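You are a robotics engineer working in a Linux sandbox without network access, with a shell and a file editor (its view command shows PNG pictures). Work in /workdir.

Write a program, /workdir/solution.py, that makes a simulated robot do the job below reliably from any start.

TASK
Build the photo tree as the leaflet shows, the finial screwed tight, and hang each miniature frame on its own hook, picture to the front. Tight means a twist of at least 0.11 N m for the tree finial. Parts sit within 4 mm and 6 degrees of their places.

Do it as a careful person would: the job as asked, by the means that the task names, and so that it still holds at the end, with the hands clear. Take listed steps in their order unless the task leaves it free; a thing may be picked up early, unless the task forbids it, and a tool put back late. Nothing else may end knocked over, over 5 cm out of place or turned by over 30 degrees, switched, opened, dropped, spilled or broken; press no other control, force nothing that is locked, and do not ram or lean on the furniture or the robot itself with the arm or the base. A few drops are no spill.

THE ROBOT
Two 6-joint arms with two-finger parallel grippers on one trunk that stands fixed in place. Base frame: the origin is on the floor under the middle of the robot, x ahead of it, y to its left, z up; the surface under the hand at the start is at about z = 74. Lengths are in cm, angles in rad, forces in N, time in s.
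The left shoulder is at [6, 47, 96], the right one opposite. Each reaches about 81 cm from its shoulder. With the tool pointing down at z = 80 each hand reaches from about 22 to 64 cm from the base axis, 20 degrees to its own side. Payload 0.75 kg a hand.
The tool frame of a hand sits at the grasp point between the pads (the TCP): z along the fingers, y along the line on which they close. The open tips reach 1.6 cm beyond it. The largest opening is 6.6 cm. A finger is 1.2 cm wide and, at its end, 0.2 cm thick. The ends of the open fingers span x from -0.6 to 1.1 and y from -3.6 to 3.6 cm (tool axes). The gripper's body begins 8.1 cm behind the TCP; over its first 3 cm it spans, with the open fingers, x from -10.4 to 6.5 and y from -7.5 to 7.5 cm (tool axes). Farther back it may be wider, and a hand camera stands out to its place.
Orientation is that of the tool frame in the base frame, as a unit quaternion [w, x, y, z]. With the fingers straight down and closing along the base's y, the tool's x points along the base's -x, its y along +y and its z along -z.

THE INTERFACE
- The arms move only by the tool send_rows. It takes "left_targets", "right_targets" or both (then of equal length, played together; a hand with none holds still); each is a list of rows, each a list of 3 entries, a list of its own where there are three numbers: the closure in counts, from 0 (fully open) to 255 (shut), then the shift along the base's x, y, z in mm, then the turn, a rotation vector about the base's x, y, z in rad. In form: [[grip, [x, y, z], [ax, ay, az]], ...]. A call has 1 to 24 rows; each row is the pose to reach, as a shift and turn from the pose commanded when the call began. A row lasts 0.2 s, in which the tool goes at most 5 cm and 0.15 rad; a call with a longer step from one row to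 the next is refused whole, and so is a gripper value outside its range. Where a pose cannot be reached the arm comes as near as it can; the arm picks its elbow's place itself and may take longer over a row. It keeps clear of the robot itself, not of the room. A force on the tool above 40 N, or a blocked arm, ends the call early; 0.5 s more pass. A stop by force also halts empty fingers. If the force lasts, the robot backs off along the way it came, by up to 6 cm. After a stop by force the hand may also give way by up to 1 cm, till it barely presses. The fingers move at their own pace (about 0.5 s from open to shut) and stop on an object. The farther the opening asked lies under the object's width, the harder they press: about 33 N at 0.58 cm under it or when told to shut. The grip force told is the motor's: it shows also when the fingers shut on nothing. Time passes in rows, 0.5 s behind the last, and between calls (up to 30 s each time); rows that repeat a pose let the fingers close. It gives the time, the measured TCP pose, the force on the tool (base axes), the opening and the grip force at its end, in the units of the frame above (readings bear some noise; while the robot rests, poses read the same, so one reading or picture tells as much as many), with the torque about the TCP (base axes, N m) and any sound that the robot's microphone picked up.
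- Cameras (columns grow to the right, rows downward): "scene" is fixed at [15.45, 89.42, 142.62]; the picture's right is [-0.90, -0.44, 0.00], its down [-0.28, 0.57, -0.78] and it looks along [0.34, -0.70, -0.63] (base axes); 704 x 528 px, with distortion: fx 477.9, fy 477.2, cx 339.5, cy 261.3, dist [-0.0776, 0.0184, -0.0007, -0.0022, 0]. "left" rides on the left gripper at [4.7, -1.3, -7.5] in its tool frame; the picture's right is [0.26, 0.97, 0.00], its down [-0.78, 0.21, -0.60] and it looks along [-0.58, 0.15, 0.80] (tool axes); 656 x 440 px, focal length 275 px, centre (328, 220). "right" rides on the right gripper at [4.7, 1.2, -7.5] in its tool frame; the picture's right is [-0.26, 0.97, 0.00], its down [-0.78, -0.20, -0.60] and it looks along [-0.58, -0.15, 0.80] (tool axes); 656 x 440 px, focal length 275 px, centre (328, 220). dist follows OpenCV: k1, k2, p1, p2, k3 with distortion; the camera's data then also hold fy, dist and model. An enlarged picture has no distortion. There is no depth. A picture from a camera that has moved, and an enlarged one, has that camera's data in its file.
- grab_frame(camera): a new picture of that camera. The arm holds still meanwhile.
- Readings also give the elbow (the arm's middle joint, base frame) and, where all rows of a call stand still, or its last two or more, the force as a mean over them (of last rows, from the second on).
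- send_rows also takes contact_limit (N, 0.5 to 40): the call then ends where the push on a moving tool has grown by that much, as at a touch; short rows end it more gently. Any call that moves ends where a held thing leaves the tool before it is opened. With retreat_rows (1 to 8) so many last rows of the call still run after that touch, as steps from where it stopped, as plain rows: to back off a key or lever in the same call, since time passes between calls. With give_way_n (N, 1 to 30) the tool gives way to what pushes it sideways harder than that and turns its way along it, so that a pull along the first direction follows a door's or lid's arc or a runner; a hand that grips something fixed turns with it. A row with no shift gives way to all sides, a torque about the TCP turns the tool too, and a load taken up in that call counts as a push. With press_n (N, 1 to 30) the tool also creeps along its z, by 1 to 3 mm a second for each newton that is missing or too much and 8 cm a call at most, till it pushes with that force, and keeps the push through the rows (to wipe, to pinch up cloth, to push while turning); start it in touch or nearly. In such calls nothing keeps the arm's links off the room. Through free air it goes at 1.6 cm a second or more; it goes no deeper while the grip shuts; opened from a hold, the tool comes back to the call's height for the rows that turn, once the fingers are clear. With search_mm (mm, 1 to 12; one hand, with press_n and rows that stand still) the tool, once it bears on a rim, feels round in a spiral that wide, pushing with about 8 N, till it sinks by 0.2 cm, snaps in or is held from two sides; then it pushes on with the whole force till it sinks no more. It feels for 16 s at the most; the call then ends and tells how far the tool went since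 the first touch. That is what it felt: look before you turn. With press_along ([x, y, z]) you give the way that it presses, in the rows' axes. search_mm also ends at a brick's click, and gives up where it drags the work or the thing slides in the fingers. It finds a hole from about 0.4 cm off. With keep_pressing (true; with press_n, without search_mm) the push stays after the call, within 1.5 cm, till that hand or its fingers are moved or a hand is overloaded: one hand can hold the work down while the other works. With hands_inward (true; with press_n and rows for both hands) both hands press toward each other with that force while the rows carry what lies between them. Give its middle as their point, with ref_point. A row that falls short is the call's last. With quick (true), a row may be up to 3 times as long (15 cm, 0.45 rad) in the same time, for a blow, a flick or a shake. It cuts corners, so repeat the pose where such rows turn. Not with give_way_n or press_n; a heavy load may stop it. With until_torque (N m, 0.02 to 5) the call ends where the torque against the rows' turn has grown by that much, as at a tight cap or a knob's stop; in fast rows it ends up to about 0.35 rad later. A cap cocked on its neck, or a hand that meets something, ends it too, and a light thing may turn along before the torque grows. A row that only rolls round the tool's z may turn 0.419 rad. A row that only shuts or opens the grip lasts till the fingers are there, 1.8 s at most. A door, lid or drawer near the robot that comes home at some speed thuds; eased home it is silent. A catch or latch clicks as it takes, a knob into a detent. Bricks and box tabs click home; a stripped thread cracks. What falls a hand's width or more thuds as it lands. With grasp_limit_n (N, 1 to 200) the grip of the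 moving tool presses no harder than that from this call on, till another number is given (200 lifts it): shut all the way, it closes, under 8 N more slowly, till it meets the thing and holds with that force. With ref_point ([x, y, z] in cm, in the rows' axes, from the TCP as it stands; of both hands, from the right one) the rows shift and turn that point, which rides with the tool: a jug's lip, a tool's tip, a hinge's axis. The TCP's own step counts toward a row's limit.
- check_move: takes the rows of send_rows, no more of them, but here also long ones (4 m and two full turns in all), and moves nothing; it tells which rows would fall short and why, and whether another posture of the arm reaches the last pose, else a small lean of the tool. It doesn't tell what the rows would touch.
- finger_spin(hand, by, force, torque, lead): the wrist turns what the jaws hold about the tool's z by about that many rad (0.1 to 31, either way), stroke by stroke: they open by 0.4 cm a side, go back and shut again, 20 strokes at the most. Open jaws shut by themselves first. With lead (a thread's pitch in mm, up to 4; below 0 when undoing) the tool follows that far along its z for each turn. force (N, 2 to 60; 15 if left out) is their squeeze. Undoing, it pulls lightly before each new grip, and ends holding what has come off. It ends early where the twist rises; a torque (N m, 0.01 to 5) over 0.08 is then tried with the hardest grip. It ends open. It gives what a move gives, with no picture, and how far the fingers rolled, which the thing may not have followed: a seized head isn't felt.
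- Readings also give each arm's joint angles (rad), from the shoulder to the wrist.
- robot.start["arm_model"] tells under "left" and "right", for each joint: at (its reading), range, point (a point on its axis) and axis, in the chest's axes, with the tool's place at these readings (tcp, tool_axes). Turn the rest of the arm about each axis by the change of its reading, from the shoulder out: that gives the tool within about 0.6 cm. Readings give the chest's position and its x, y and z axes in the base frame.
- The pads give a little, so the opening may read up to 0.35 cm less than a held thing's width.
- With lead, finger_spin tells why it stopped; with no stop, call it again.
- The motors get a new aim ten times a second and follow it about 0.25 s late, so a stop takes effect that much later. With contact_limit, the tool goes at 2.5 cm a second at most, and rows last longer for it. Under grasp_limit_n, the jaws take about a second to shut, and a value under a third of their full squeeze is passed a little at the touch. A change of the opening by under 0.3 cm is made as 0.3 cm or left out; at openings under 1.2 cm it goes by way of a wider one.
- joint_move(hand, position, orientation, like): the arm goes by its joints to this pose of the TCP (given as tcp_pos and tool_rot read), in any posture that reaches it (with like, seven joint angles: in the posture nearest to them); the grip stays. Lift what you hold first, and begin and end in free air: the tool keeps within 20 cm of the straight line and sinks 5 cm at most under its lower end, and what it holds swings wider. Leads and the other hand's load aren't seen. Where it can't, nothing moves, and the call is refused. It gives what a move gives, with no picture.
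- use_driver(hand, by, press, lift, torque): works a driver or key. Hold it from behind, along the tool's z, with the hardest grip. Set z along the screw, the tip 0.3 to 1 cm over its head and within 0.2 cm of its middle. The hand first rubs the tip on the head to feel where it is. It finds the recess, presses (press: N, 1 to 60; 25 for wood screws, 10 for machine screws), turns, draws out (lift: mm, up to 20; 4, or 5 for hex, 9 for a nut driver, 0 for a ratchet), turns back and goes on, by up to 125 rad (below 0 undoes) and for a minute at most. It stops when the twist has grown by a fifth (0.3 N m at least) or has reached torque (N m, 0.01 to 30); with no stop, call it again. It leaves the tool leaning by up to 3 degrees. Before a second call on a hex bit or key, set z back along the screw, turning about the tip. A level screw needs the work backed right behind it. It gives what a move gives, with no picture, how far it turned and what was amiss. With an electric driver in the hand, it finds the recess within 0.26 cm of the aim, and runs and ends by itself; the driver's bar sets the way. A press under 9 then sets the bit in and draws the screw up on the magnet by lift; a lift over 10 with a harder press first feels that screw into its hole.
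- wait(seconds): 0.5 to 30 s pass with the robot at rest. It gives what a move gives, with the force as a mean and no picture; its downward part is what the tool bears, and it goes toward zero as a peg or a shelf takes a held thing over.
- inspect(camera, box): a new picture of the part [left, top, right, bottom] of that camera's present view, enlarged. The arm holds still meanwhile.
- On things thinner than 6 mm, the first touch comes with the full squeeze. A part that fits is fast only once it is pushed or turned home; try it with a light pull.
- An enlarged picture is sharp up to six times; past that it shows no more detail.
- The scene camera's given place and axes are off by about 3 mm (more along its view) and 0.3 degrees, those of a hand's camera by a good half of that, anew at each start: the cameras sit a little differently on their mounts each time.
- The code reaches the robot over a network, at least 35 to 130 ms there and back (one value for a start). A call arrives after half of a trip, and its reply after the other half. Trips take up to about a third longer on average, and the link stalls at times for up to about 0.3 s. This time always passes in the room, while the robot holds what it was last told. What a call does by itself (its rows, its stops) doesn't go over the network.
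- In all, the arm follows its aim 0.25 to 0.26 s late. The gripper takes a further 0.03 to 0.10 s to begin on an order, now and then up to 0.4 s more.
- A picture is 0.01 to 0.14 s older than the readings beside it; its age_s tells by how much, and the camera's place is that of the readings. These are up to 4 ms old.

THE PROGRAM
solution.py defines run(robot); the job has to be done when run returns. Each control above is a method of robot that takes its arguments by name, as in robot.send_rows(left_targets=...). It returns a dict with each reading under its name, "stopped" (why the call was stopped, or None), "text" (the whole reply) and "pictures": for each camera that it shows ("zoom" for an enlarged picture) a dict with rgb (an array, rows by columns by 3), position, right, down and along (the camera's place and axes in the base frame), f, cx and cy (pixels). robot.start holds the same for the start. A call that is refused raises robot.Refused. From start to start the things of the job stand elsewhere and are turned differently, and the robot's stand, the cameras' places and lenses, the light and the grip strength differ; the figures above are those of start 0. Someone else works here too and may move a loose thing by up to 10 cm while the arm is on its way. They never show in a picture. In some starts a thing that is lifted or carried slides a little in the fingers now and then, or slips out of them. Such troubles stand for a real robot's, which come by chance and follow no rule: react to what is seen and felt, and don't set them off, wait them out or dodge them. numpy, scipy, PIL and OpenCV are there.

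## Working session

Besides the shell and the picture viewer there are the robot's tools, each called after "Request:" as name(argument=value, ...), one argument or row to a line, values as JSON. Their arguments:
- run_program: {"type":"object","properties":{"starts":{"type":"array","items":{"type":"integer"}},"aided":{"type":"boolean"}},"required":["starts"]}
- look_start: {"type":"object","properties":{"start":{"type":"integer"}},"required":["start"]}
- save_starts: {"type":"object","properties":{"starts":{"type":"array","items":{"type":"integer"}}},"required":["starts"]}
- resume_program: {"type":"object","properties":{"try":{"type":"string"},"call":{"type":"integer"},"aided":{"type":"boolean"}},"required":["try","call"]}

Start 0 reads:
t: 0.0
left_tcp_pos: [32.31, 14.62, 106.41]
left_tool_rot: [-0.004, 0.0, 1.0, 0.005]
left_wrist_force: [0.0, -0.6, -0.7]
left_ft_torque: [-0.02, -0.02, -0.01]
left_grip_width: 6.59
left_grip_force: 0.0
left_joint angles: [0.888, 0.211, 0.0, 1.285, 0.002, 1.662, 0.887]
left_elbow: [13.6, 37.59, 124.09]
right_tcp_pos: [33.14, -12.52, 103.22]
right_tool_rot: [-0.003, 0.0, 1.0, -0.005]
right_wrist_force: [0.1, -0.8, 0.1]
right_ft_torque: [-0.01, 0.02, 0.05]
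right_grip_width: 6.59
right_grip_force: 0.0
right_joint angles: [0.904, 0.284, 0.0, 1.285, 0.0, 1.587, 0.902]
right_elbow: [14.7, -35.91, 123.1]
chest position: [0.0, 0.01, 96.01]
chest axes: [[1.0, 0.0, 0.0], [0.0, 1.0, 0.0], [0.0, 0.0, 1.0]]
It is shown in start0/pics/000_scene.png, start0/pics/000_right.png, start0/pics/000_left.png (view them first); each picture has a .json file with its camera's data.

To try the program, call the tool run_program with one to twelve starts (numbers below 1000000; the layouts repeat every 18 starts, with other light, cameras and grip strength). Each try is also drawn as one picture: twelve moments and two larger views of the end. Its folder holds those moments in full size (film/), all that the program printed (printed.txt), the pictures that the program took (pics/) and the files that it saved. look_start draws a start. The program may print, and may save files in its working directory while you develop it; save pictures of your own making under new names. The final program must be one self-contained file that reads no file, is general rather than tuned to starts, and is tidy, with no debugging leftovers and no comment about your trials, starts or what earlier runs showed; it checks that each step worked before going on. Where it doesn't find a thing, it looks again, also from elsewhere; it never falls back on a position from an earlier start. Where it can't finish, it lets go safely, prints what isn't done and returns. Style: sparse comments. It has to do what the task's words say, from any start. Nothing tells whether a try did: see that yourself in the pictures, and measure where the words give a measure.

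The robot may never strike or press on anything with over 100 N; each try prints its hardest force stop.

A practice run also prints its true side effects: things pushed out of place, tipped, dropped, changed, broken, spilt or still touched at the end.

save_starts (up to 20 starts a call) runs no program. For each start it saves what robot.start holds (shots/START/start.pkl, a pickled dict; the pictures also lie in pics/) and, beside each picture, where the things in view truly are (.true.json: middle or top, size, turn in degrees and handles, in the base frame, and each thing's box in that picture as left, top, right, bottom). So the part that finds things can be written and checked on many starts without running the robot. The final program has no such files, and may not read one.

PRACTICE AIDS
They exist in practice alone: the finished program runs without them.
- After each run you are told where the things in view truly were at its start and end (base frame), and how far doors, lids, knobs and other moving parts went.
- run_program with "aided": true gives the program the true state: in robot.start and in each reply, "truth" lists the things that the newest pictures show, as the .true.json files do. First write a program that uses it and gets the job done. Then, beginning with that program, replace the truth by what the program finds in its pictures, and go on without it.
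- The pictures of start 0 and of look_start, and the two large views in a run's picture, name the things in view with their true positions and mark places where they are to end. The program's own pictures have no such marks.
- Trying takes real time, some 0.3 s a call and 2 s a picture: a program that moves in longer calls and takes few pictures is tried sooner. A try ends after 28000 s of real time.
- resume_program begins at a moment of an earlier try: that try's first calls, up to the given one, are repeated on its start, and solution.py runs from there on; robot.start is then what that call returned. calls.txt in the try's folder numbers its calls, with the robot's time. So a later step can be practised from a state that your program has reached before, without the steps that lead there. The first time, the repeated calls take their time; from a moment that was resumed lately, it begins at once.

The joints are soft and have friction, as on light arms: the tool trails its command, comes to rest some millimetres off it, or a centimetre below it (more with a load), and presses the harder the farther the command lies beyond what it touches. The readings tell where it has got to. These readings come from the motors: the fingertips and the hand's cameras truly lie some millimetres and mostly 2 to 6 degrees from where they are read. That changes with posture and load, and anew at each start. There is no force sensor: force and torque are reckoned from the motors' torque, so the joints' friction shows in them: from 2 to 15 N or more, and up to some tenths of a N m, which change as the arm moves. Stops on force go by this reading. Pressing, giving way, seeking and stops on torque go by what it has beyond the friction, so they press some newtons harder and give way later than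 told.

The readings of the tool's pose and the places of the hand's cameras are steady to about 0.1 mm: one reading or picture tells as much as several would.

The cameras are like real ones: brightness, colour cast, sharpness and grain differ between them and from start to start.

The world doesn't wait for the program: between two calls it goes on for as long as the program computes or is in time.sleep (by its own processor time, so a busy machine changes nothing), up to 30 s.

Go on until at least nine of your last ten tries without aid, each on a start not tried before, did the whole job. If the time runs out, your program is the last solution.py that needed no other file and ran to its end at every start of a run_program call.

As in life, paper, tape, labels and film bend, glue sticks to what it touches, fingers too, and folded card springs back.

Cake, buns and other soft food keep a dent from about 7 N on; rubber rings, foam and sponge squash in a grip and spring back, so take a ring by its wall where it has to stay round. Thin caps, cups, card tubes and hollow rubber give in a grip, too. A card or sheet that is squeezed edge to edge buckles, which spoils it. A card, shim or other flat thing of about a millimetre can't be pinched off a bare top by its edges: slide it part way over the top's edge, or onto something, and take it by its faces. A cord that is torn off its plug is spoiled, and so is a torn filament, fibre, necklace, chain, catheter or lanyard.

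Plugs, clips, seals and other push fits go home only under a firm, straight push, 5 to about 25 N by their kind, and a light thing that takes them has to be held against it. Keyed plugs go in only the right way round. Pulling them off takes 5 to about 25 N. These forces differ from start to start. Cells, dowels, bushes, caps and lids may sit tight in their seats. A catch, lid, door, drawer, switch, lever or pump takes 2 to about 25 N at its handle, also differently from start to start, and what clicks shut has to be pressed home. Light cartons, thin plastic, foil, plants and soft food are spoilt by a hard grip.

```bash
cd /workdir; ls -laR . | head -50; cat start0/pics/*.json; nproc; free -g; python3 -V
```

```text
.:
total 16
drwxr-xr-x  4 agent agent 4096 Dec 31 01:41 .
drwxr-xr-x 22 root  root  4096 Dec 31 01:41 ..
drwxr-xr-x  2 agent agent 4096 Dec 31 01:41 pics
drwxr-xr-x  3 agent agent 4096 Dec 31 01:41 start0

./pics:
total 8
drwxr-xr-x 2 agent agent 4096 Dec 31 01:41 .
drwxr-xr-x 4 agent agent 4096 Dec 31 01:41 ..

./start0:
total 12
drwxr-xr-x 3 agent agent 4096 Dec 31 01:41 .
drwxr-xr-x 4 agent agent 4096 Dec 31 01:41 ..
drwxr-xr-x 2 agent agent 4096 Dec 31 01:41 pics

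./start0/pics:
total 1360
drwxr-xr-x 2 agent agent   4096 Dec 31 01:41 .
drwxr-xr-x 3 agent agent   4096 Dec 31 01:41 ..
-rw-r--r-- 1 agent agent    195 Jan  1  1970 000_left.json
-rw-r--r-- 1 agent agent 381757 Jan  1  1970 000_left.png
-rw-r--r-- 1 agent agent    198 Jan  1  1970 000_right.json
-rw-r--r-- 1 agent agent 390049 Jan  1  1970 000_right.png
-rw-r--r-- 1 agent agent    277 Jan  1  1970 000_scene.json
-rw-r--r-- 1 agent agent 590885 Jan  1  1970 000_scene.png
{"position": [27.64, 13.27, 113.94], "right": [-0.2548, 0.967, 0.0101], "down": [0.7809, 0.1996, 0.5918], "along": [0.5703, 0.1586, -0.8059], "f": 274.6, "cx": 328.0, "cy": 220.0, "age_s": 0.044}{"position": [28.55, -11.21, 110.79], "right": [0.2558, 0.9666, -0.0138], "down": [0.7798, -0.1978, 0.594], "along": [0.5715, -0.1628, -0.8043], "f": 274.6, "cx": 328.0, "cy": 220.0, "age_s": 0.024}{"position": [15.45, 89.42, 142.62], "right": [-0.8981, -0.4399, 0.0], "down": [-0.2769, 0.5654, -0.7769], "along": [0.3417, -0.6977, -0.6296], "f": 477.9, "cx": 339.5, "cy": 261.3, "fy": 477.2, "dist": [-0.0776, 0.0184, -0.0007, -0.0022, 0], "model": "radial", "age_s": 0.046}2
               total        used        free      shared  buff/cache   available
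Mem:               3           0           3           0           0           3
Swap:              0           0           0
Python 3.13.15
```

View /workdir/start0/pics/000_scene.png

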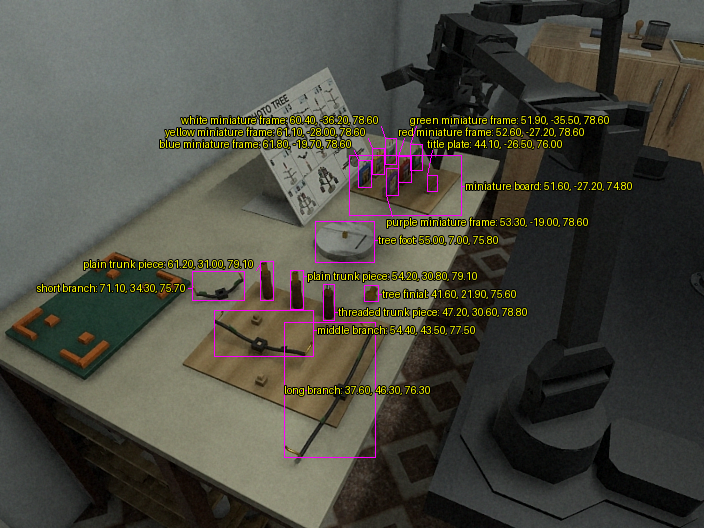

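View /workdir/start0/pics/000_right.png

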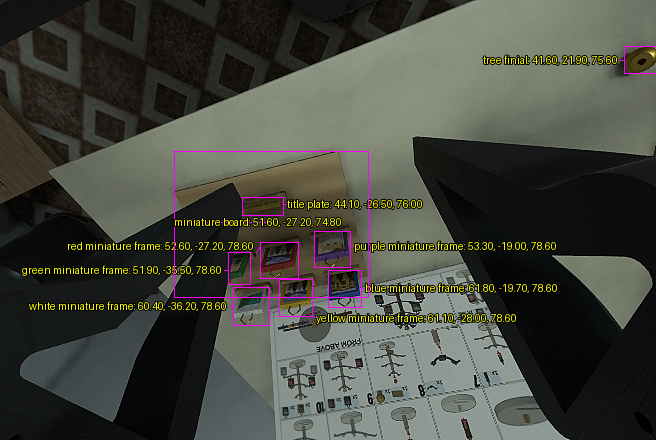

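View /workdir/start0/pics/000_left.png

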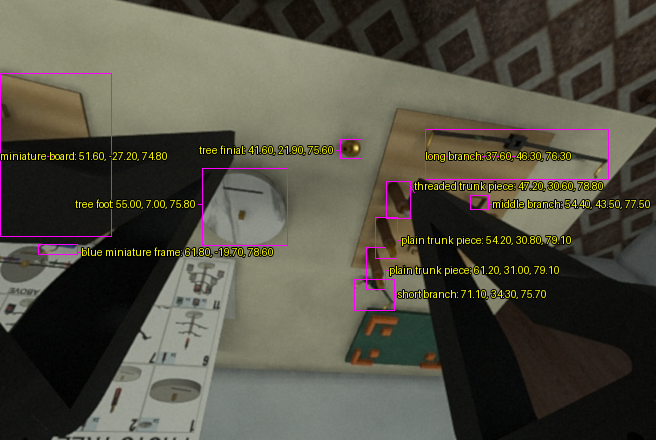

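Request:
save_starts(
  starts=[0,1,2,3,4,5,6,7,8,9,10,11,12,13,14,15,16,17],
)

```text
shots/0: start.pkl, pics/000_scene.true.json, pics/000_right.true.json, pics/000_left.true.json
shots/1: start.pkl, pics/000_scene.true.json, pics/000_right.true.json, pics/000_left.true.json
shots/2: start.pkl, pics/000_scene.true.json, pics/000_right.true.json, pics/000_left.true.json
shots/3: start.pkl, pics/000_scene.true.json, pics/000_right.true.json, pics/000_left.true.json
shots/4: start.pkl, pics/000_scene.true.json, pics/000_right.true.json, pics/000_left.true.json
shots/5: start.pkl, pics/000_scene.true.json, pics/000_right.true.json, pics/000_left.true.json
shots/6: start.pkl, pics/000_scene.true.json, pics/000_right.true.json, pics/000_left.true.json
shots/7: start.pkl, pics/000_scene.true.json, pics/000_right.true.json, pics/000_left.true.json
shots/8: start.pkl, pics/000_scene.true.json, pics/000_right.true.json, pics/000_left.true.json
shots/9: start.pkl, pics/000_scene.true.json, pics/000_right.true.json, pics/000_left.true.json
shots/10: start.pkl, pics/000_scene.true.json, pics/000_right.true.json, pics/000_left.true.json
shots/11: start.pkl, pics/000_scene.true.json, pics/000_right.true.json, pics/000_left.true.json
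shots/12: start.pkl, pics/000_scene.true.json, pics/000_right.true.json, pics/000_left.true.json
shots/13: start.pkl, pics/000_scene.true.json, pics/000_right.true.json, pics/000_left.true.json
shots/14: start.pkl, pics/000_scene.true.json, pics/000_right.true.json, pics/000_left.true.json
shots/15: start.pkl, pics/000_scene.true.json, pics/000_right.true.json, pics/000_left.true.json
shots/16: start.pkl, pics/000_scene.true.json, pics/000_right.true.json, pics/000_left.true.json
shots/17: start.pkl, pics/000_scene.true.json, pics/000_right.true.json, pics/000_left.true.json
```

Request:
look_start(
  start=1,
)

```text
t: 0.0
left_tcp_pos: [32.25, 14.54, 105.12]
left_tool_rot: [-0.004, 0.0, 1.0, 0.004]
left_wrist_force: [-1.2, 0.1, -0.2]
left_ft_torque: [-0.03, -0.01, 0.03]
left_grip_width: 6.59
left_grip_force: 0.0
left_joint angles: [0.89, 0.208, 0.0, 1.33, 0.002, 1.616, 0.888]
left_elbow: [13.59, 37.69, 124.1]
right_tcp_pos: [33.86, -10.23, 98.13]
right_tool_rot: [-0.003, -0.001, 1.0, -0.004]
right_wrist_force: [-0.4, 0.0, -1.1]
right_ft_torque: [-0.03, -0.01, -0.03]
right_grip_width: 6.59
right_grip_force: 0.1
right_joint angles: [0.922, 0.377, 0.0, 1.314, 0.0, 1.463, 0.92]
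right_elbow: [15.99, -33.82, 121.69]
chest position: [0.01, 0.01, 96.0]
chest axes: [[1.0, 0.0, 0.0], [0.0, 1.0, 0.0], [0.0, 0.0, 1.0]]
pictures: runs/002_start1/pics/000_scene.png, runs/002_start1/pics/000_right.png, runs/002_start1/pics/000_left.png
```

```bash
cd /workdir; cat shots/0/pics/000_scene.true.json | python3 -m json.tool --compact; ls shots/0 shots/0/pics; python3 -c "
import pickle
d=pickle.load(open('shots/0/start.pkl','rb'))
for k,v in d.items():
    if k!='pictures': print(k,v)
for k,v in d['pictures'].items(): print(k,{a:b for a,b in v.items() if a!='rgb'})
"; pip list 2>/dev/null
```

```text
{"time_s":0.0,"things":[{"name":"plain trunk piece","centre":[61.2,31.0,79.1],"size":[2.1,2.1,9.1],"yaw":-88.0,"tilt":0,"foot_top_z":[74.6,83.7],"box":[260,261,273,300]},{"name":"long branch","centre":[37.6,46.3,76.3],"size":[28.8,4.0,3.4],"yaw":91.0,"tilt":0,"foot_top_z":[74.6,78.0],"box":[284,322,375,457]},{"name":"plain trunk piece","centre":[54.2,30.8,79.1],"size":[2.1,2.1,9.1],"yaw":-88.0,"tilt":0,"foot_top_z":[74.6,83.7],"box":[290,270,303,309]},{"name":"middle branch","centre":[54.4,43.5,77.5],"size":[19.8,4.0,3.4],"yaw":2.0,"tilt":0,"foot_top_z":[75.8,79.2],"box":[214,310,313,356]},{"name":"threaded trunk piece","centre":[47.2,30.6,78.8],"size":[2.1,2.1,8.5],"yaw":-88.0,"tilt":0,"foot_top_z":[74.6,83.1],"box":[323,284,334,320]},{"name":"short branch","centre":[71.1,34.3,75.7],"size":[10.9,4.0,3.4],"yaw":53.0,"tilt":0,"foot_top_z":[74.0,77.4],"box":[192,271,244,300]},{"name":"title plate","centre":[44.1,-26.5,76.0],"size":[6.0,0.4,2.8],"yaw":-95.0,"tilt":0,"foot_top_z":[74.6,77.4],"box":[427,175,437,191]},{"name":"red miniature frame","centre":[52.6,-27.2,78.6],"size":[5.2,1.0,8.0],"yaw":-95.0,"tilt":0,"foot_top_z":[74.6,82.6],"box":[398,156,411,182]},{"name":"blue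 miniature frame","centre":[61.8,-19.7,78.6],"size":[5.2,1.0,8.0],"yaw":-95.0,"tilt":0,"foot_top_z":[74.6,82.6],"box":[358,160,371,187]},{"name":"green miniature frame","centre":[51.9,-35.5,78.6],"size":[5.2,1.0,8.0],"yaw":-95.0,"tilt":0,"foot_top_z":[74.6,82.6],"box":[410,144,422,170]},{"name":"yellow miniature frame","centre":[61.1,-28.0,78.6],"size":[5.2,1.0,8.0],"yaw":-95.0,"tilt":0,"foot_top_z":[74.6,82.6],"box":[372,148,384,174]},{"name":"white miniature frame","centre":[60.4,-36.2,78.6],"size":[5.2,1.0,8.0],"yaw":-95.0,"tilt":0,"foot_top_z":[74.6,82.6],"box":[385,138,396,164]},{"name":"purple miniature frame","centre":[53.3,-19.0,78.6],"size":[5.2,1.0,8.0],"yaw":-95.0,"tilt":0,"foot_top_z":[74.6,82.6],"box":[386,168,398,195]},{"name":"tree finial","centre":[41.6,21.9,75.6],"size":[2.6,2.6,3.0],"yaw":24.0,"tilt":140,"foot_top_z":[73.3,77.9],"box":[364,285,378,301]},{"name":"miniature board","centre":[51.6,-27.2,74.8],"size":[25.0,24.0,1.6],"yaw":-95.0,"tilt":0,"foot_top_z":[74.0,75.6],"box":[349,155,461,215]},{"name":"tree foot","centre":[55.0,7.0,75.8],"size":[13.7,13.7,3.6],"yaw":-90.0,"tilt":0,"foot_top_z":[74.0,77.6],"box":[315,221,374,262]}]}
shots/0:
pics
start.pkl

shots/0/pics:
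000_left.json
000_left.png
000_left.true.json
000_right.json
000_right.png
000_right.true.json
000_scene.json
000_scene.png
000_scene.true.json
stopped None
text t: 0.0
left_tcp_pos: [32.31, 14.62, 106.41]
left_tool_rot: [-0.004, 0.0, 1.0, 0.005]
left_wrist_force: [0.0, -0.6, -0.7]
left_ft_torque: [-0.02, -0.02, -0.01]
left_grip_width: 6.59
left_grip_force: 0.0
left_joint angles: [0.888, 0.211, 0.0, 1.285, 0.002, 1.662, 0.887]
left_elbow: [13.6, 37.59, 124.09]
right_tcp_pos: [33.14, -12.52, 103.22]
right_tool_rot: [-0.003, 0.0, 1.0, -0.005]
right_wrist_force: [0.1, -0.8, 0.1]
right_ft_torque: [-0.01, 0.02, 0.05]
right_grip_width: 6.59
right_grip_force: 0.0
right_joint angles: [0.904, 0.284, 0.0, 1.285, 0.0, 1.587, 0.902]
right_elbow: [14.7, -35.91, 123.1]
chest position: [0.0, 0.01, 96.01]
chest axes: [[1.0, 0.0, 0.0], [0.0, 1.0, 0.0], [0.0, 0.0, 1.0]]
t 0.0
left_tcp_pos [32.31, 14.62, 106.41]
left_tool_rot [-0.004, 0.0, 1.0, 0.005]
left_wrist_force [0.0, -0.6, -0.7]
left_ft_torque [-0.02, -0.02, -0.01]
left_grip_width 6.59
left_grip_force 0.0
left_joint angles [0.888, 0.211, 0.0, 1.285, 0.002, 1.662, 0.887]
left_elbow [13.6, 37.59, 124.09]
right_tcp_pos [33.14, -12.52, 103.22]
right_tool_rot [-0.003, 0.0, 1.0, -0.005]
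right_wrist_force [0.1, -0.8, 0.1]
right_ft_torque [-0.01, 0.02, 0.05]
right_grip_width 6.59
right_grip_force 0.0
right_joint angles [0.904, 0.284, 0.0, 1.285, 0.0, 1.587, 0.902]
right_elbow [14.7, -35.91, 123.1]
chest position [0.0, 0.01, 96.01]
chest axes [[1.0, 0.0, 0.0], [0.0, 1.0, 0.0], [0.0, 0.0, 1.0]]
arm_model {'left': {'at': [0.88855, 0.21031, 0.0, 1.28386, 0.00087, 1.6612, 0.88715], 'range': [[-3.05433, 3.05433], [-1.81514, 1.22173], [0.0, 0.0], [0.03491, 3.10669], [-3.05433, 3.05433], [-1.8326, 2.19911], [-3.05433, 3.05433]], 'point': [[6.0, 47.0, -4.8], [6.0, 47.0, 0.0], [6.0, 47.0, 0.0], [13.62, 37.62, 28.1], [26.2, 22.14, 29.63], [32.49, 14.4, 30.39], [32.39, 14.51, 19.92]], 'axis': [[0.0, 0.0, -1.0], [0.7761, 0.6306, 0.0], [0.0, 0.0, 0.0], [0.7761, 0.6306, 0.0], [-0.6288, 0.7738, -0.0765], [0.7761, 0.6306, -0.001], [0.0094, -0.0101, 0.9999]], 'slides': [False, False, False, False, False, False, False], 'tcp': [32.3, 14.61, 10.42], 'tool_axes': [[-1.0, 0.0006, 0.0087], [0.0007, 0.9999, 0.0101], [-0.0087, 0.0101, -0.9999]]}, 'right': {'at': [0.90373, 0.28397, 0.0, 1.28474, -0.00017, 1.58598, 0.90216], 'range': [[-3.05433, 3.05433], [-1.81514, 1.22173], [0.0, 0.0], [0.03491, 3.10669], [-3.05433, 3.05433], [-1.8326, 2.19911], [-3.05433, 3.05433]], 'point': [[6.0, -47.0, -4.81], [6.0, -47.0, 0.0], [6.0, -47.0, 0.0], [14.74, -35.9, 27.13], [27.11, -20.19, 27.17], [33.3, -12.33, 27.19], [33.21, -12.44, 16.71]], 'axis': [[0.0, 0.0, 1.0], [-0.7857, 0.6187, 0.0], [0.0, 0.0, 0.0], [-0.7857, 0.6187, 0.0], [0.6186, 0.7857, 0.002], [-0.7857, 0.6187, -0.0002], [-0.008, -0.0105, -0.9999]], 'slides': [False, False, False, False, False, False, False], 'tcp': [33.15, -12.54, 7.22], 'tool_axes': [[-1.0, -0.0008, 0.0072], [-0.0009, 0.9999, -0.0105], [-0.0072, -0.0105, -0.9999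]]}}
scene {'position': array([ 15.45,  89.42, 142.62]), 'right': array([-0.8981, -0.4399,  0.    ]), 'down': array([-0.2769,  0.5654, -0.7769]), 'along': array([ 0.3417, -0.6977, -0.6296]), 'f': 477.9, 'cx': 339.5, 'cy': 261.3, 'fy': 477.2, 'dist': array([-0.0776,  0.0184, -0.0007, -0.0022,  0.    ]), 'model': 'radial', 'age_s': 0.046}
right {'position': array([ 28.55, -11.21, 110.79]), 'right': array([ 0.2558,  0.9666, -0.0138]), 'down': array([ 0.7798, -0.1978,  0.594 ]), 'along': array([ 0.5715, -0.1628, -0.8043]), 'f': 274.6, 'cx': 328.0, 'cy': 220.0, 'age_s': 0.024}
left {'position': array([ 27.64,  13.27, 113.94]), 'right': array([-0.2548,  0.967 ,  0.0101]), 'down': array([0.7809, 0.1996, 0.5918]), 'along': array([ 0.5703,  0.1586, -0.8059]), 'f': 274.6, 'cx': 328.0, 'cy': 220.0, 'age_s': 0.044}
```

View /workdir/runs/002_start1/pics/000_scene.png

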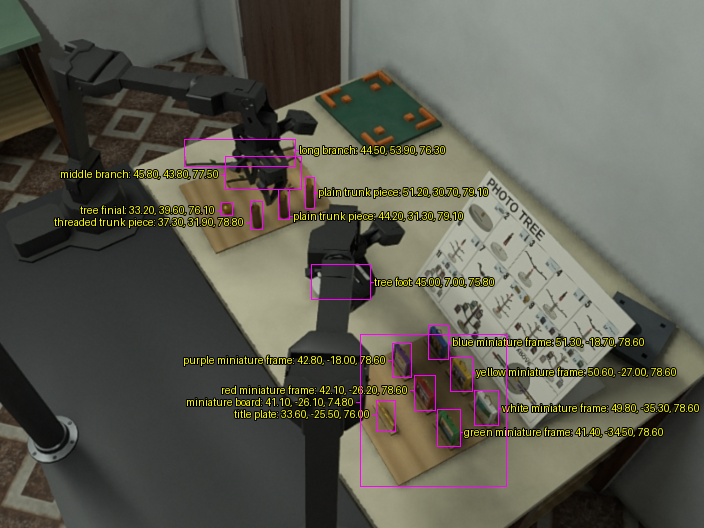

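```bash
cd /workdir; python3 -c "
import json,pickle,numpy as np
for s in range(18):
    T={}
    for c in ['scene','left','right']:
        d=json.load(open(f'shots/{s}/pics/000_{c}.true.json'))
        for t in d['things']:
            T[(t['name'],tuple(t['centre']))]=t
    d=pickle.load(open(f'shots/{s}/start.pkl','rb'))
    print('---',s,d['pictures']['scene']['position'],d['left_tcp_pos'],d['right_tcp_pos'],d['chest position'], d['arm_model']['left']['point'][1], d['pictures']['left']['f'])
    for k in sorted(T):
        t=T[k]
        if 'frame' in t['name'] and 'red' not in t['name']: continue
        print('  ',t['name'],t['centre'],t['size'],t['yaw'],t['tilt'],t['foot_top_z'])
" > /tmp/all.txt; head -150 /tmp/all.txt
python3 -c "
from PIL import Image
import pickle
for b in range(3):
    im=Image.new('RGB',(704*3,528*2))
    for i in range(6):
        d=pickle.load(open(f'shots/{b*6+i}/start.pkl','rb'))
        im.paste(Image.fromarray(d['pictures']['scene']['rgb']),((i%3)*704,(i//3)*528))
    im.save(f'/tmp/m{b}.png')
"
```

```text
--- 0 [ 15.45  89.42 142.62] [32.31, 14.62, 106.41] [33.14, -12.52, 103.22] [0.0, 0.01, 96.01] [6.0, 47.0, 0.0] 274.6
   long branch [37.6, 46.3, 76.3] [28.8, 4.0, 3.4] 91.0 0 [74.6, 78.0]
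   middle branch [54.4, 43.5, 77.5] [19.8, 4.0, 3.4] 2.0 0 [75.8, 79.2]
   miniature board [51.6, -27.2, 74.8] [25.0, 24.0, 1.6] -95.0 0 [74.0, 75.6]
   plain trunk piece [54.2, 30.8, 79.1] [2.1, 2.1, 9.1] -88.0 0 [74.6, 83.7]
   plain trunk piece [61.2, 31.0, 79.1] [2.1, 2.1, 9.1] -88.0 0 [74.6, 83.7]
   red miniature frame [52.6, -27.2, 78.6] [5.2, 1.0, 8.0] -95.0 0 [74.6, 82.6]
   short branch [71.1, 34.3, 75.7] [10.9, 4.0, 3.4] 53.0 0 [74.0, 77.4]
   threaded trunk piece [47.2, 30.6, 78.8] [2.1, 2.1, 8.5] -88.0 0 [74.6, 83.1]
   title plate [44.1, -26.5, 76.0] [6.0, 0.4, 2.8] -95.0 0 [74.6, 77.4]
   tree finial [41.6, 21.9, 75.6] [2.6, 2.6, 3.0] 24.0 140 [73.3, 77.9]
   tree foot [55.0, 7.0, 75.8] [13.7, 13.7, 3.6] -90.0 0 [74.0, 77.6]
--- 1 [ -4.47 -68.36 194.65] [32.25, 14.54, 105.12] [33.86, -10.23, 98.13] [0.01, 0.01, 96.0] [6.0, 47.0, 0.0] 274.6
   long branch [44.5, 53.9, 76.3] [28.8, 4.0, 3.4] 160.0 0 [74.6, 78.0]
   middle branch [45.8, 43.8, 77.5] [19.8, 4.0, 3.4] -5.0 0 [75.8, 79.2]
   miniature board [41.1, -26.1, 74.8] [25.0, 24.0, 1.6] -95.0 0 [74.0, 75.6]
   plain trunk piece [44.2, 31.3, 79.1] [2.1, 2.1, 9.1] -95.0 0 [74.6, 83.7]
   plain trunk piece [51.2, 30.7, 79.1] [2.1, 2.1, 9.1] -95.0 0 [74.6, 83.7]
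   red miniature frame [42.1, -26.2, 78.6] [5.2, 1.0, 8.0] -95.0 0 [74.6, 82.6]
   short branch [49.5, 19.1, 75.7] [10.9, 4.0, 3.4] -167.0 0 [74.0, 77.4]
   threaded trunk piece [37.3, 31.9, 78.8] [2.1, 2.1, 8.5] -95.0 0 [74.6, 83.1]
   title plate [33.6, -25.5, 76.0] [6.0, 0.4, 2.8] -95.0 0 [74.6, 77.4]
   tree finial [33.2, 39.6, 76.1] [2.6, 2.6, 3.0] -61.0 0 [74.6, 77.6]
   tree foot [45.0, 7.0, 75.8] [13.7, 13.7, 3.6] -90.0 0 [74.0, 77.6]
--- 2 [-21.83 -75.14 190.92] [34.68, 7.09, 98.12] [37.65, -23.88, 103.96] [-0.01, 0.01, 96.0] [6.0, 47.0, 0.0] 274.6
   branch board [44.7, 27.4, 75.4] [25.0, 31.0, 2.8] -95.0 0 [74.0, 76.8]
   long branch [48.8, 40.2, 76.2] [28.8, 4.0, 3.4] -11.0 18 [74.0, 78.5]
   middle branch [48.9, 30.2, 77.5] [19.8, 4.0, 3.4] -5.0 0 [75.8, 79.2]
   plain trunk piece [47.4, 17.7, 79.1] [2.1, 2.1, 9.1] -95.0 0 [74.6, 83.7]
   plain trunk piece [54.3, 17.1, 79.1] [2.1, 2.1, 9.1] -95.0 0 [74.6, 83.7]
   red miniature frame [47.5, -39.0, 78.6] [5.2, 1.0, 8.0] -101.0 0 [74.6, 82.6]
   short branch [55.1, 6.3, 75.7] [10.9, 4.0, 3.4] -174.0 0 [74.0, 77.4]
   threaded trunk piece [40.4, 18.3, 78.8] [2.1, 2.1, 8.5] -95.0 0 [74.6, 83.1]
   title plate [39.1, -37.4, 76.0] [6.0, 0.4, 2.8] -101.0 0 [74.6, 77.4]
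   tree finial [36.4, 22.9, 76.1] [2.6, 2.6, 3.0] -116.0 0 [74.6, 77.6]
   tree foot [50.0, -8.0, 75.8] [13.7, 13.7, 3.6] -90.0 0 [74.0, 77.6]
--- 3 [-14.    76.24 194.62] [33.48, 25.13, 107.4] [27.92, -7.86, 106.76] [-0.02, -0.01, 96.01] [6.0, 47.0, 0.0] 274.6
   long branch [47.6, 56.7, 77.5] [28.8, 4.0, 3.4] -14.0 0 [75.8, 79.2]
   middle branch [50.0, 49.9, 77.5] [19.8, 4.0, 3.4] -14.0 0 [75.8, 79.2]
   miniature board [44.5, -17.4, 74.8] [25.0, 24.0, 1.6] -96.0 0 [74.0, 75.6]
   plain trunk piece [46.5, 37.8, 79.1] [2.1, 2.1, 9.1] -104.0 0 [74.6, 83.7]
   plain trunk piece [53.2, 36.1, 79.1] [2.1, 2.1, 9.1] -104.0 0 [74.6, 83.7]
   red miniature frame [45.5, -17.5, 78.6] [5.2, 1.0, 8.0] -96.0 0 [74.6, 82.6]
   short branch [62.0, 38.9, 75.7] [10.9, 4.0, 3.4] -20.0 0 [74.0, 77.4]
   threaded trunk piece [39.7, 39.5, 78.8] [2.1, 2.1, 8.5] -104.0 0 [74.6, 83.1]
   title plate [37.1, -16.6, 76.0] [6.0, 0.4, 2.8] -96.0 0 [74.6, 77.4]
   tree finial [35.4, 45.0, 76.1] [2.6, 2.6, 3.0] -119.0 0 [74.6, 77.6]
   tree foot [50.0, 12.0, 75.8] [13.7, 13.7, 3.6] -90.0 0 [74.0, 77.6]
--- 4 [-28.72  71.05 184.17] [35.37, 0.43, 95.32] [39.1, -34.09, 102.14] [0.0, 0.01, 96.0] [6.0, 47.0, 0.0] 274.6
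   long branch [41.1, 36.9, 77.5] [28.8, 4.0, 3.4] -6.0 0 [75.8, 79.2]
   middle branch [44.5, 30.6, 77.5] [19.8, 4.0, 3.4] -6.0 0 [75.8, 79.2]
   miniature board [41.1, -40.0, 74.8] [25.0, 24.0, 1.6] -86.0 0 [74.0, 75.6]
   plain trunk piece [42.8, 18.1, 79.1] [2.1, 2.1, 9.1] -96.0 0 [74.6, 83.7]
   plain trunk piece [49.8, 17.4, 79.1] [2.1, 2.1, 9.1] -96.0 0 [74.6, 83.7]
   red miniature frame [42.1, -39.9, 78.6] [5.2, 1.0, 8.0] -86.0 0 [74.6, 82.6]
   short branch [48.4, 24.1, 77.5] [10.9, 4.0, 3.4] -6.0 0 [75.8, 79.2]
   threaded trunk piece [35.8, 18.7, 78.8] [2.1, 2.1, 8.5] -96.0 0 [74.6, 83.1]
   title plate [33.6, -40.5, 76.0] [6.0, 0.4, 2.8] -86.0 0 [74.6, 77.4]
   tree finial [27.7, 21.8, 76.1] [2.6, 2.6, 3.0] 52.0 0 [74.6, 77.6]
   tree foot [45.0, -8.0, 75.8] [13.7, 13.7, 3.6] -90.0 0 [74.0, 77.6]
--- 5 [ -6.6   64.6  195.06] [34.56, 7.66, 101.5] [40.51, -23.92, 101.89] [-0.01, 0.0, 96.0] [6.0, 47.0, 0.0] 274.6
   long branch [44.4, 44.6, 77.5] [28.8, 4.0, 3.4] 5.0 0 [75.8, 79.2]
   middle branch [48.9, 39.0, 77.5] [19.8, 4.0, 3.4] 5.0 0 [75.8, 79.2]
   miniature board [46.7, -32.1, 74.8] [25.0, 24.0, 1.6] -93.0 0 [74.0, 75.6]
   plain trunk piece [49.4, 26.4, 79.1] [2.1, 2.1, 9.1] -85.0 0 [74.6, 83.7]
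   plain trunk piece [56.4, 26.9, 79.1] [2.1, 2.1, 9.1] -85.0 0 [74.6, 83.7]
   red miniature frame [47.7, -32.2, 78.6] [5.2, 1.0, 8.0] -93.0 0 [74.6, 82.6]
   short branch [65.3, 15.6, 75.7] [10.9, 4.0, 3.4] 45.0 0 [74.0, 77.4]
   threaded trunk piece [42.4, 25.8, 78.8] [2.1, 2.1, 8.5] -85.0 0 [74.6, 83.1]
   title plate [39.2, -31.8, 76.0] [6.0, 0.4, 2.8] -93.0 0 [74.6, 77.4]
   tree finial [43.1, 33.4, 76.1] [2.6, 2.6, 3.0] 168.0 0 [74.6, 77.6]
   tree foot [50.0, 2.0, 75.8] [13.7, 13.7, 3.6] -90.0 0 [74.0, 77.6]
--- 6 [-31.58 -85.5  223.82] [36.7, 66.27, 99.4] [42.17, -26.68, 103.19] [-0.01, -0.01, 96.01] [6.0, 47.0, 0.0] 274.6
   long branch [53.5, 36.6, 77.5] [28.8, 4.0, 3.4] -4.0 0 [75.8, 79.2]
   middle branch [57.0, 30.3, 77.5] [19.8, 4.0, 3.4] -4.0 0 [75.8, 79.2]
   miniature board [50.2, -35.3, 74.8] [25.0, 24.0, 1.6] -87.0 0 [74.0, 75.6]
   plain trunk piece [55.6, 17.8, 79.1] [2.1, 2.1, 9.1] -94.0 0 [74.6, 83.7]
   plain trunk piece [62.6, 17.3, 79.1] [2.1, 2.1, 9.1] -94.0 0 [74.6, 83.7]
   red miniature frame [51.2, -35.2, 78.6] [5.2, 1.0, 8.0] -87.0 0 [74.6, 82.6]
   short branch [68.7, 11.5, 75.7] [10.9, 4.0, 3.4] 97.0 0 [74.0, 77.4]
   threaded trunk piece [48.6, 18.3, 78.8] [2.1, 2.1, 8.5] -94.0 0 [74.6, 83.1]
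   title plate [42.7, -35.6, 76.0] [6.0, 0.4, 2.8] -87.0 0 [74.6, 77.4]
   tree finial [39.8, 19.7, 76.1] [2.6, 2.6, 3.0] 14.0 0 [74.6, 77.6]
   tree foot [55.0, -3.0, 75.8] [13.7, 13.7, 3.6] -90.0 0 [74.0, 77.6]
--- 7 [ 20.9  -58.52 165.3 ] [33.8, 10.59, 103.21] [30.32, -18.38, 108.68] [-0.01, 0.01, 95.99] [6.0, 47.0, 0.0] 274.6
   long branch [45.3, 52.2, 75.0] [28.8, 4.0, 3.4] 178.0 61 [72.4, 77.6]
   middle branch [48.9, 39.4, 77.5] [19.8, 4.0, 3.4] 6.0 0 [75.8, 79.2]
   miniature board [45.0, -29.8, 74.8] [25.0, 24.0, 1.6] -93.0 0 [74.0, 75.6]
   plain trunk piece [49.6, 26.8, 79.1] [2.1, 2.1, 9.1] -84.0 0 [74.6, 83.7]
   plain trunk piece [56.6, 27.5, 79.1] [2.1, 2.1, 9.1] -84.0 0 [74.6, 83.7]
   red miniature frame [46.0, -29.9, 78.6] [5.2, 1.0, 8.0] -93.0 0 [74.6, 82.6]
   short branch [61.1, 33.3, 76.3] [10.9, 4.0, 3.4] 174.0 0 [74.6, 78.0]
   threaded trunk piece [42.7, 26.1, 78.8] [2.1, 2.1, 8.5] -84.0 0 [74.6, 83.1]
   title plate [37.6, -29.5, 76.0] [6.0, 0.4, 2.8] -93.0 0 [74.6, 77.4]
   tree finial [36.7, 24.3, 76.1] [2.6, 2.6, 3.0] 51.0 0 [74.6, 77.6]
   tree foot [50.0, 2.0, 75.8] [13.7, 13.7, 3.6] -90.0 0 [74.0, 77.6]
--- 8 [ -6.06 -59.75 195.01] [31.06, 17.11, 107.3] [37.9, -17.52, 97.86] [-0.0, -0.01, 96.0] [6.0, 47.0, 0.0] 274.6
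   long branch [41.2, 44.6, 77.5] [28.8, 4.0, 3.4] 6.0 0 [75.8, 79.2]
   middle branch [45.9, 39.1, 77.5] [19.8, 4.0, 3.4] 6.0 0 [75.8, 79.2]
   miniature board [41.3, -24.1, 74.8] [25.0, 24.0, 1.6] -101.0 0 [74.0, 75.6]
   plain trunk piece [46.7, 26.5, 79.1] [2.1, 2.1, 9.1] -84.0 0 [74.6, 83.7]
   plain trunk piece [53.7, 27.2, 79.1] [2.1, 2.1, 9.1] -84.0 0 [74.6, 83.7]
   red miniature frame [42.3, -24.3, 78.6] [5.2, 1.0, 8.0] -101.0 0 [74.6, 82.6]
   short branch [62.5, 24.2, 75.7] [10.9, 4.0, 3.4] 39.0 0 [74.0, 77.4]
   threaded trunk piece [39.8, 25.7, 78.8] [2.1, 2.1, 8.5] -84.0 0 [74.6, 83.1]
   title plate [33.9, -22.7, 76.0] [6.0, 0.4, 2.8] -101.0 0 [74.6, 77.4]
   tree finial [33.7, 33.9, 76.1] [2.6, 2.6, 3.0] -176.0 0 [74.6, 77.6]
   tree leaflet [69.5, -21.4, 87.3] [42.0, 19.3, 26.5] -90.0 0 [74.0, 100.5]
--- 9 [-18.63 -76.24 180.99] [28.05, 7.55, 105.46] [40.32, -28.75, 107.1] [0.01, 0.03, 95.99] [6.0, 47.0, 0.0] 274.6
   long branch [48.1, 40.5, 77.5] [28.8, 4.0, 3.4] -11.0 0 [75.8, 79.2]
   middle branch [50.9, 33.8, 77.5] [19.8, 4.0, 3.4] -11.0 0 [75.8, 79.2]
   miniature board [44.0, -32.4, 74.8] [25.0, 24.0, 1.6] -101.0 0 [74.0, 75.6]
   plain trunk piece [47.9, 21.6, 79.1] [2.1, 2.1, 9.1] -101.0 0 [74.6, 83.7]
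   plain trunk piece [54.8, 20.2, 79.1] [2.1, 2.1, 9.1] -101.0 0 [74.6, 83.7]
   red miniature frame [45.0, -32.6, 78.6] [5.2, 1.0, 8.0] -101.0 0 [74.6, 82.6]
   short branch [54.1, 27.1, 77.5] [10.9, 4.0, 3.4] -11.0 0 [75.8, 79.2]
   threaded trunk piece [41.1, 22.9, 78.8] [2.1, 2.1, 8.5] -101.0 0 [74.6, 83.1]
   title plate [36.6, -30.9, 76.0] [6.0, 0.4, 2.8] -101.0 0 [74.6, 77.4]
   tree finial [34.5, 24.9, 76.1] [2.6, 2.6, 3.0] 93.0 0 [74.6, 77.6]
   tree foot [50.0, -3.0, 75.8] [13.7, 13.7, 3.6] -90.0 0 [74.0, 77.6]
--- 10 [-11.46 -81.41 181.7 ] [33.83, 10.37, 103.75] [37.98, -17.59, 98.1] [0.0, -0.01, 96.01] [6.0, 47.0, 0.0] 274.6
   long branch [46.2, 50.2, 76.3] [28.8, 4.0, 3.4] -33.0 0 [74.6, 78.0]
   middle branch [38.2, 34.8, 76.3] [19.8, 4.0, 3.4] 175.0 0 [74.6, 78.0]
   miniature board [44.0, -32.1, 74.8] [25.0, 24.0, 1.6] -95.0 0 [74.0, 75.6]
   plain trunk piece [48.8, 28.9, 79.1] [2.1, 2.1, 9.1] -94.0 0 [74.6, 83.7]
   plain trunk piece [55.8, 28.4, 79.1] [2.1, 2.1, 9.1] -94.0 0 [74.6, 83.7]
   red miniature frame [45.0, -32.2, 78.6] [5.2, 1.0, 8.0] -95.0 0 [74.6, 82.6]
   short branch [57.3, 22.4, 75.7] [10.9, 4.0, 3.4] 169.0 0 [74.0, 77.4]
   threaded trunk piece [41.8, 29.5, 78.8] [2.1, 2.1, 8.5] -94.0 0 [74.6, 83.1]
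   title plate [36.6, -31.4, 76.0] [6.0, 0.4, 2.8] -95.0 0 [74.6, 77.4]
   tree finial [36.2, 21.6, 75.5] [2.6, 2.6, 3.0] 67.0 0 [74.0, 77.0]
   tree foot [50.0, 2.0, 75.8] [13.7, 13.7, 3.6] -90.0 0 [74.0, 77.6]
--- 11 [ 22.9  -74.84 149.  ] [34.34, 8.61, 99.37] [30.36, -18.32, 107.23] [0.02, -0.0, 96.01] [6.0, 47.0, 0.0] 274.6
   branch board [44.9, 30.9, 75.4] [25.0, 31.0, 2.8] -93.0 0 [74.0, 76.8]
   long branch [45.3, 40.0, 77.5] [28.8, 4.0, 3.4] -3.0 0 [75.8, 79.2]
   middle branch [49.0, 33.8, 77.5] [19.8, 4.0, 3.4] -3.0 0 [75.8, 79.2]
   plain trunk piece [47.9, 21.2, 79.1] [2.1, 2.1, 9.1] -93.0 0 [74.6, 83.7]
   plain trunk piece [54.9, 20.9, 79.1] [2.1, 2.1, 9.1] -93.0 0 [74.6, 83.7]
   red miniature frame [46.2, -33.4, 78.6] [5.2, 1.0, 8.0] -96.0 0 [74.6, 82.6]
   short branch [61.4, 20.2, 75.7] [10.9, 4.0, 3.4] -78.0 0 [74.0, 77.4]
   threaded trunk piece [40.9, 21.6, 78.8] [2.1, 2.1, 8.5] -93.0 0 [74.6, 83.1]
   title plate [37.8, -32.5, 76.0] [6.0, 0.4, 2.8] -96.0 0 [74.6, 77.4]
   tree finial [50.9, 15.3, 75.5] [2.6, 2.6, 3.0] -173.0 0 [74.0, 77.0]
   tree foot [50.0, -3.0, 75.8] [13.7, 13.7, 3.6] -90.0 0 [74.0, 77.6]
--- 12 [  2.42 -84.96 206.48] [37.92, 17.61, 99.61] [32.38, -72.12, 104.74] [0.01, 0.01, 95.99] [6.0, 47.0, 0.0] 274.6
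   branch board [53.8, 37.7, 75.4] [25.0, 31.0, 2.8] -89.0 0 [74.0, 76.8]
   long branch [40.0, 25.9, 76.3] [28.8, 4.0, 3.4] -83.0 0 [74.6, 78.0]
   middle branch [57.7, 40.9, 77.5] [19.8, 4.0, 3.4] 1.0 0 [75.8, 79.2]
   plain trunk piece [57.5, 28.3, 79.1] [2.1, 2.1, 9.1] -89.0 0 [74.6, 83.7]
   plain trunk piece [64.5, 28.4, 79.1] [2.1, 2.1, 9.1] -89.0 0 [74.6, 83.7]
```

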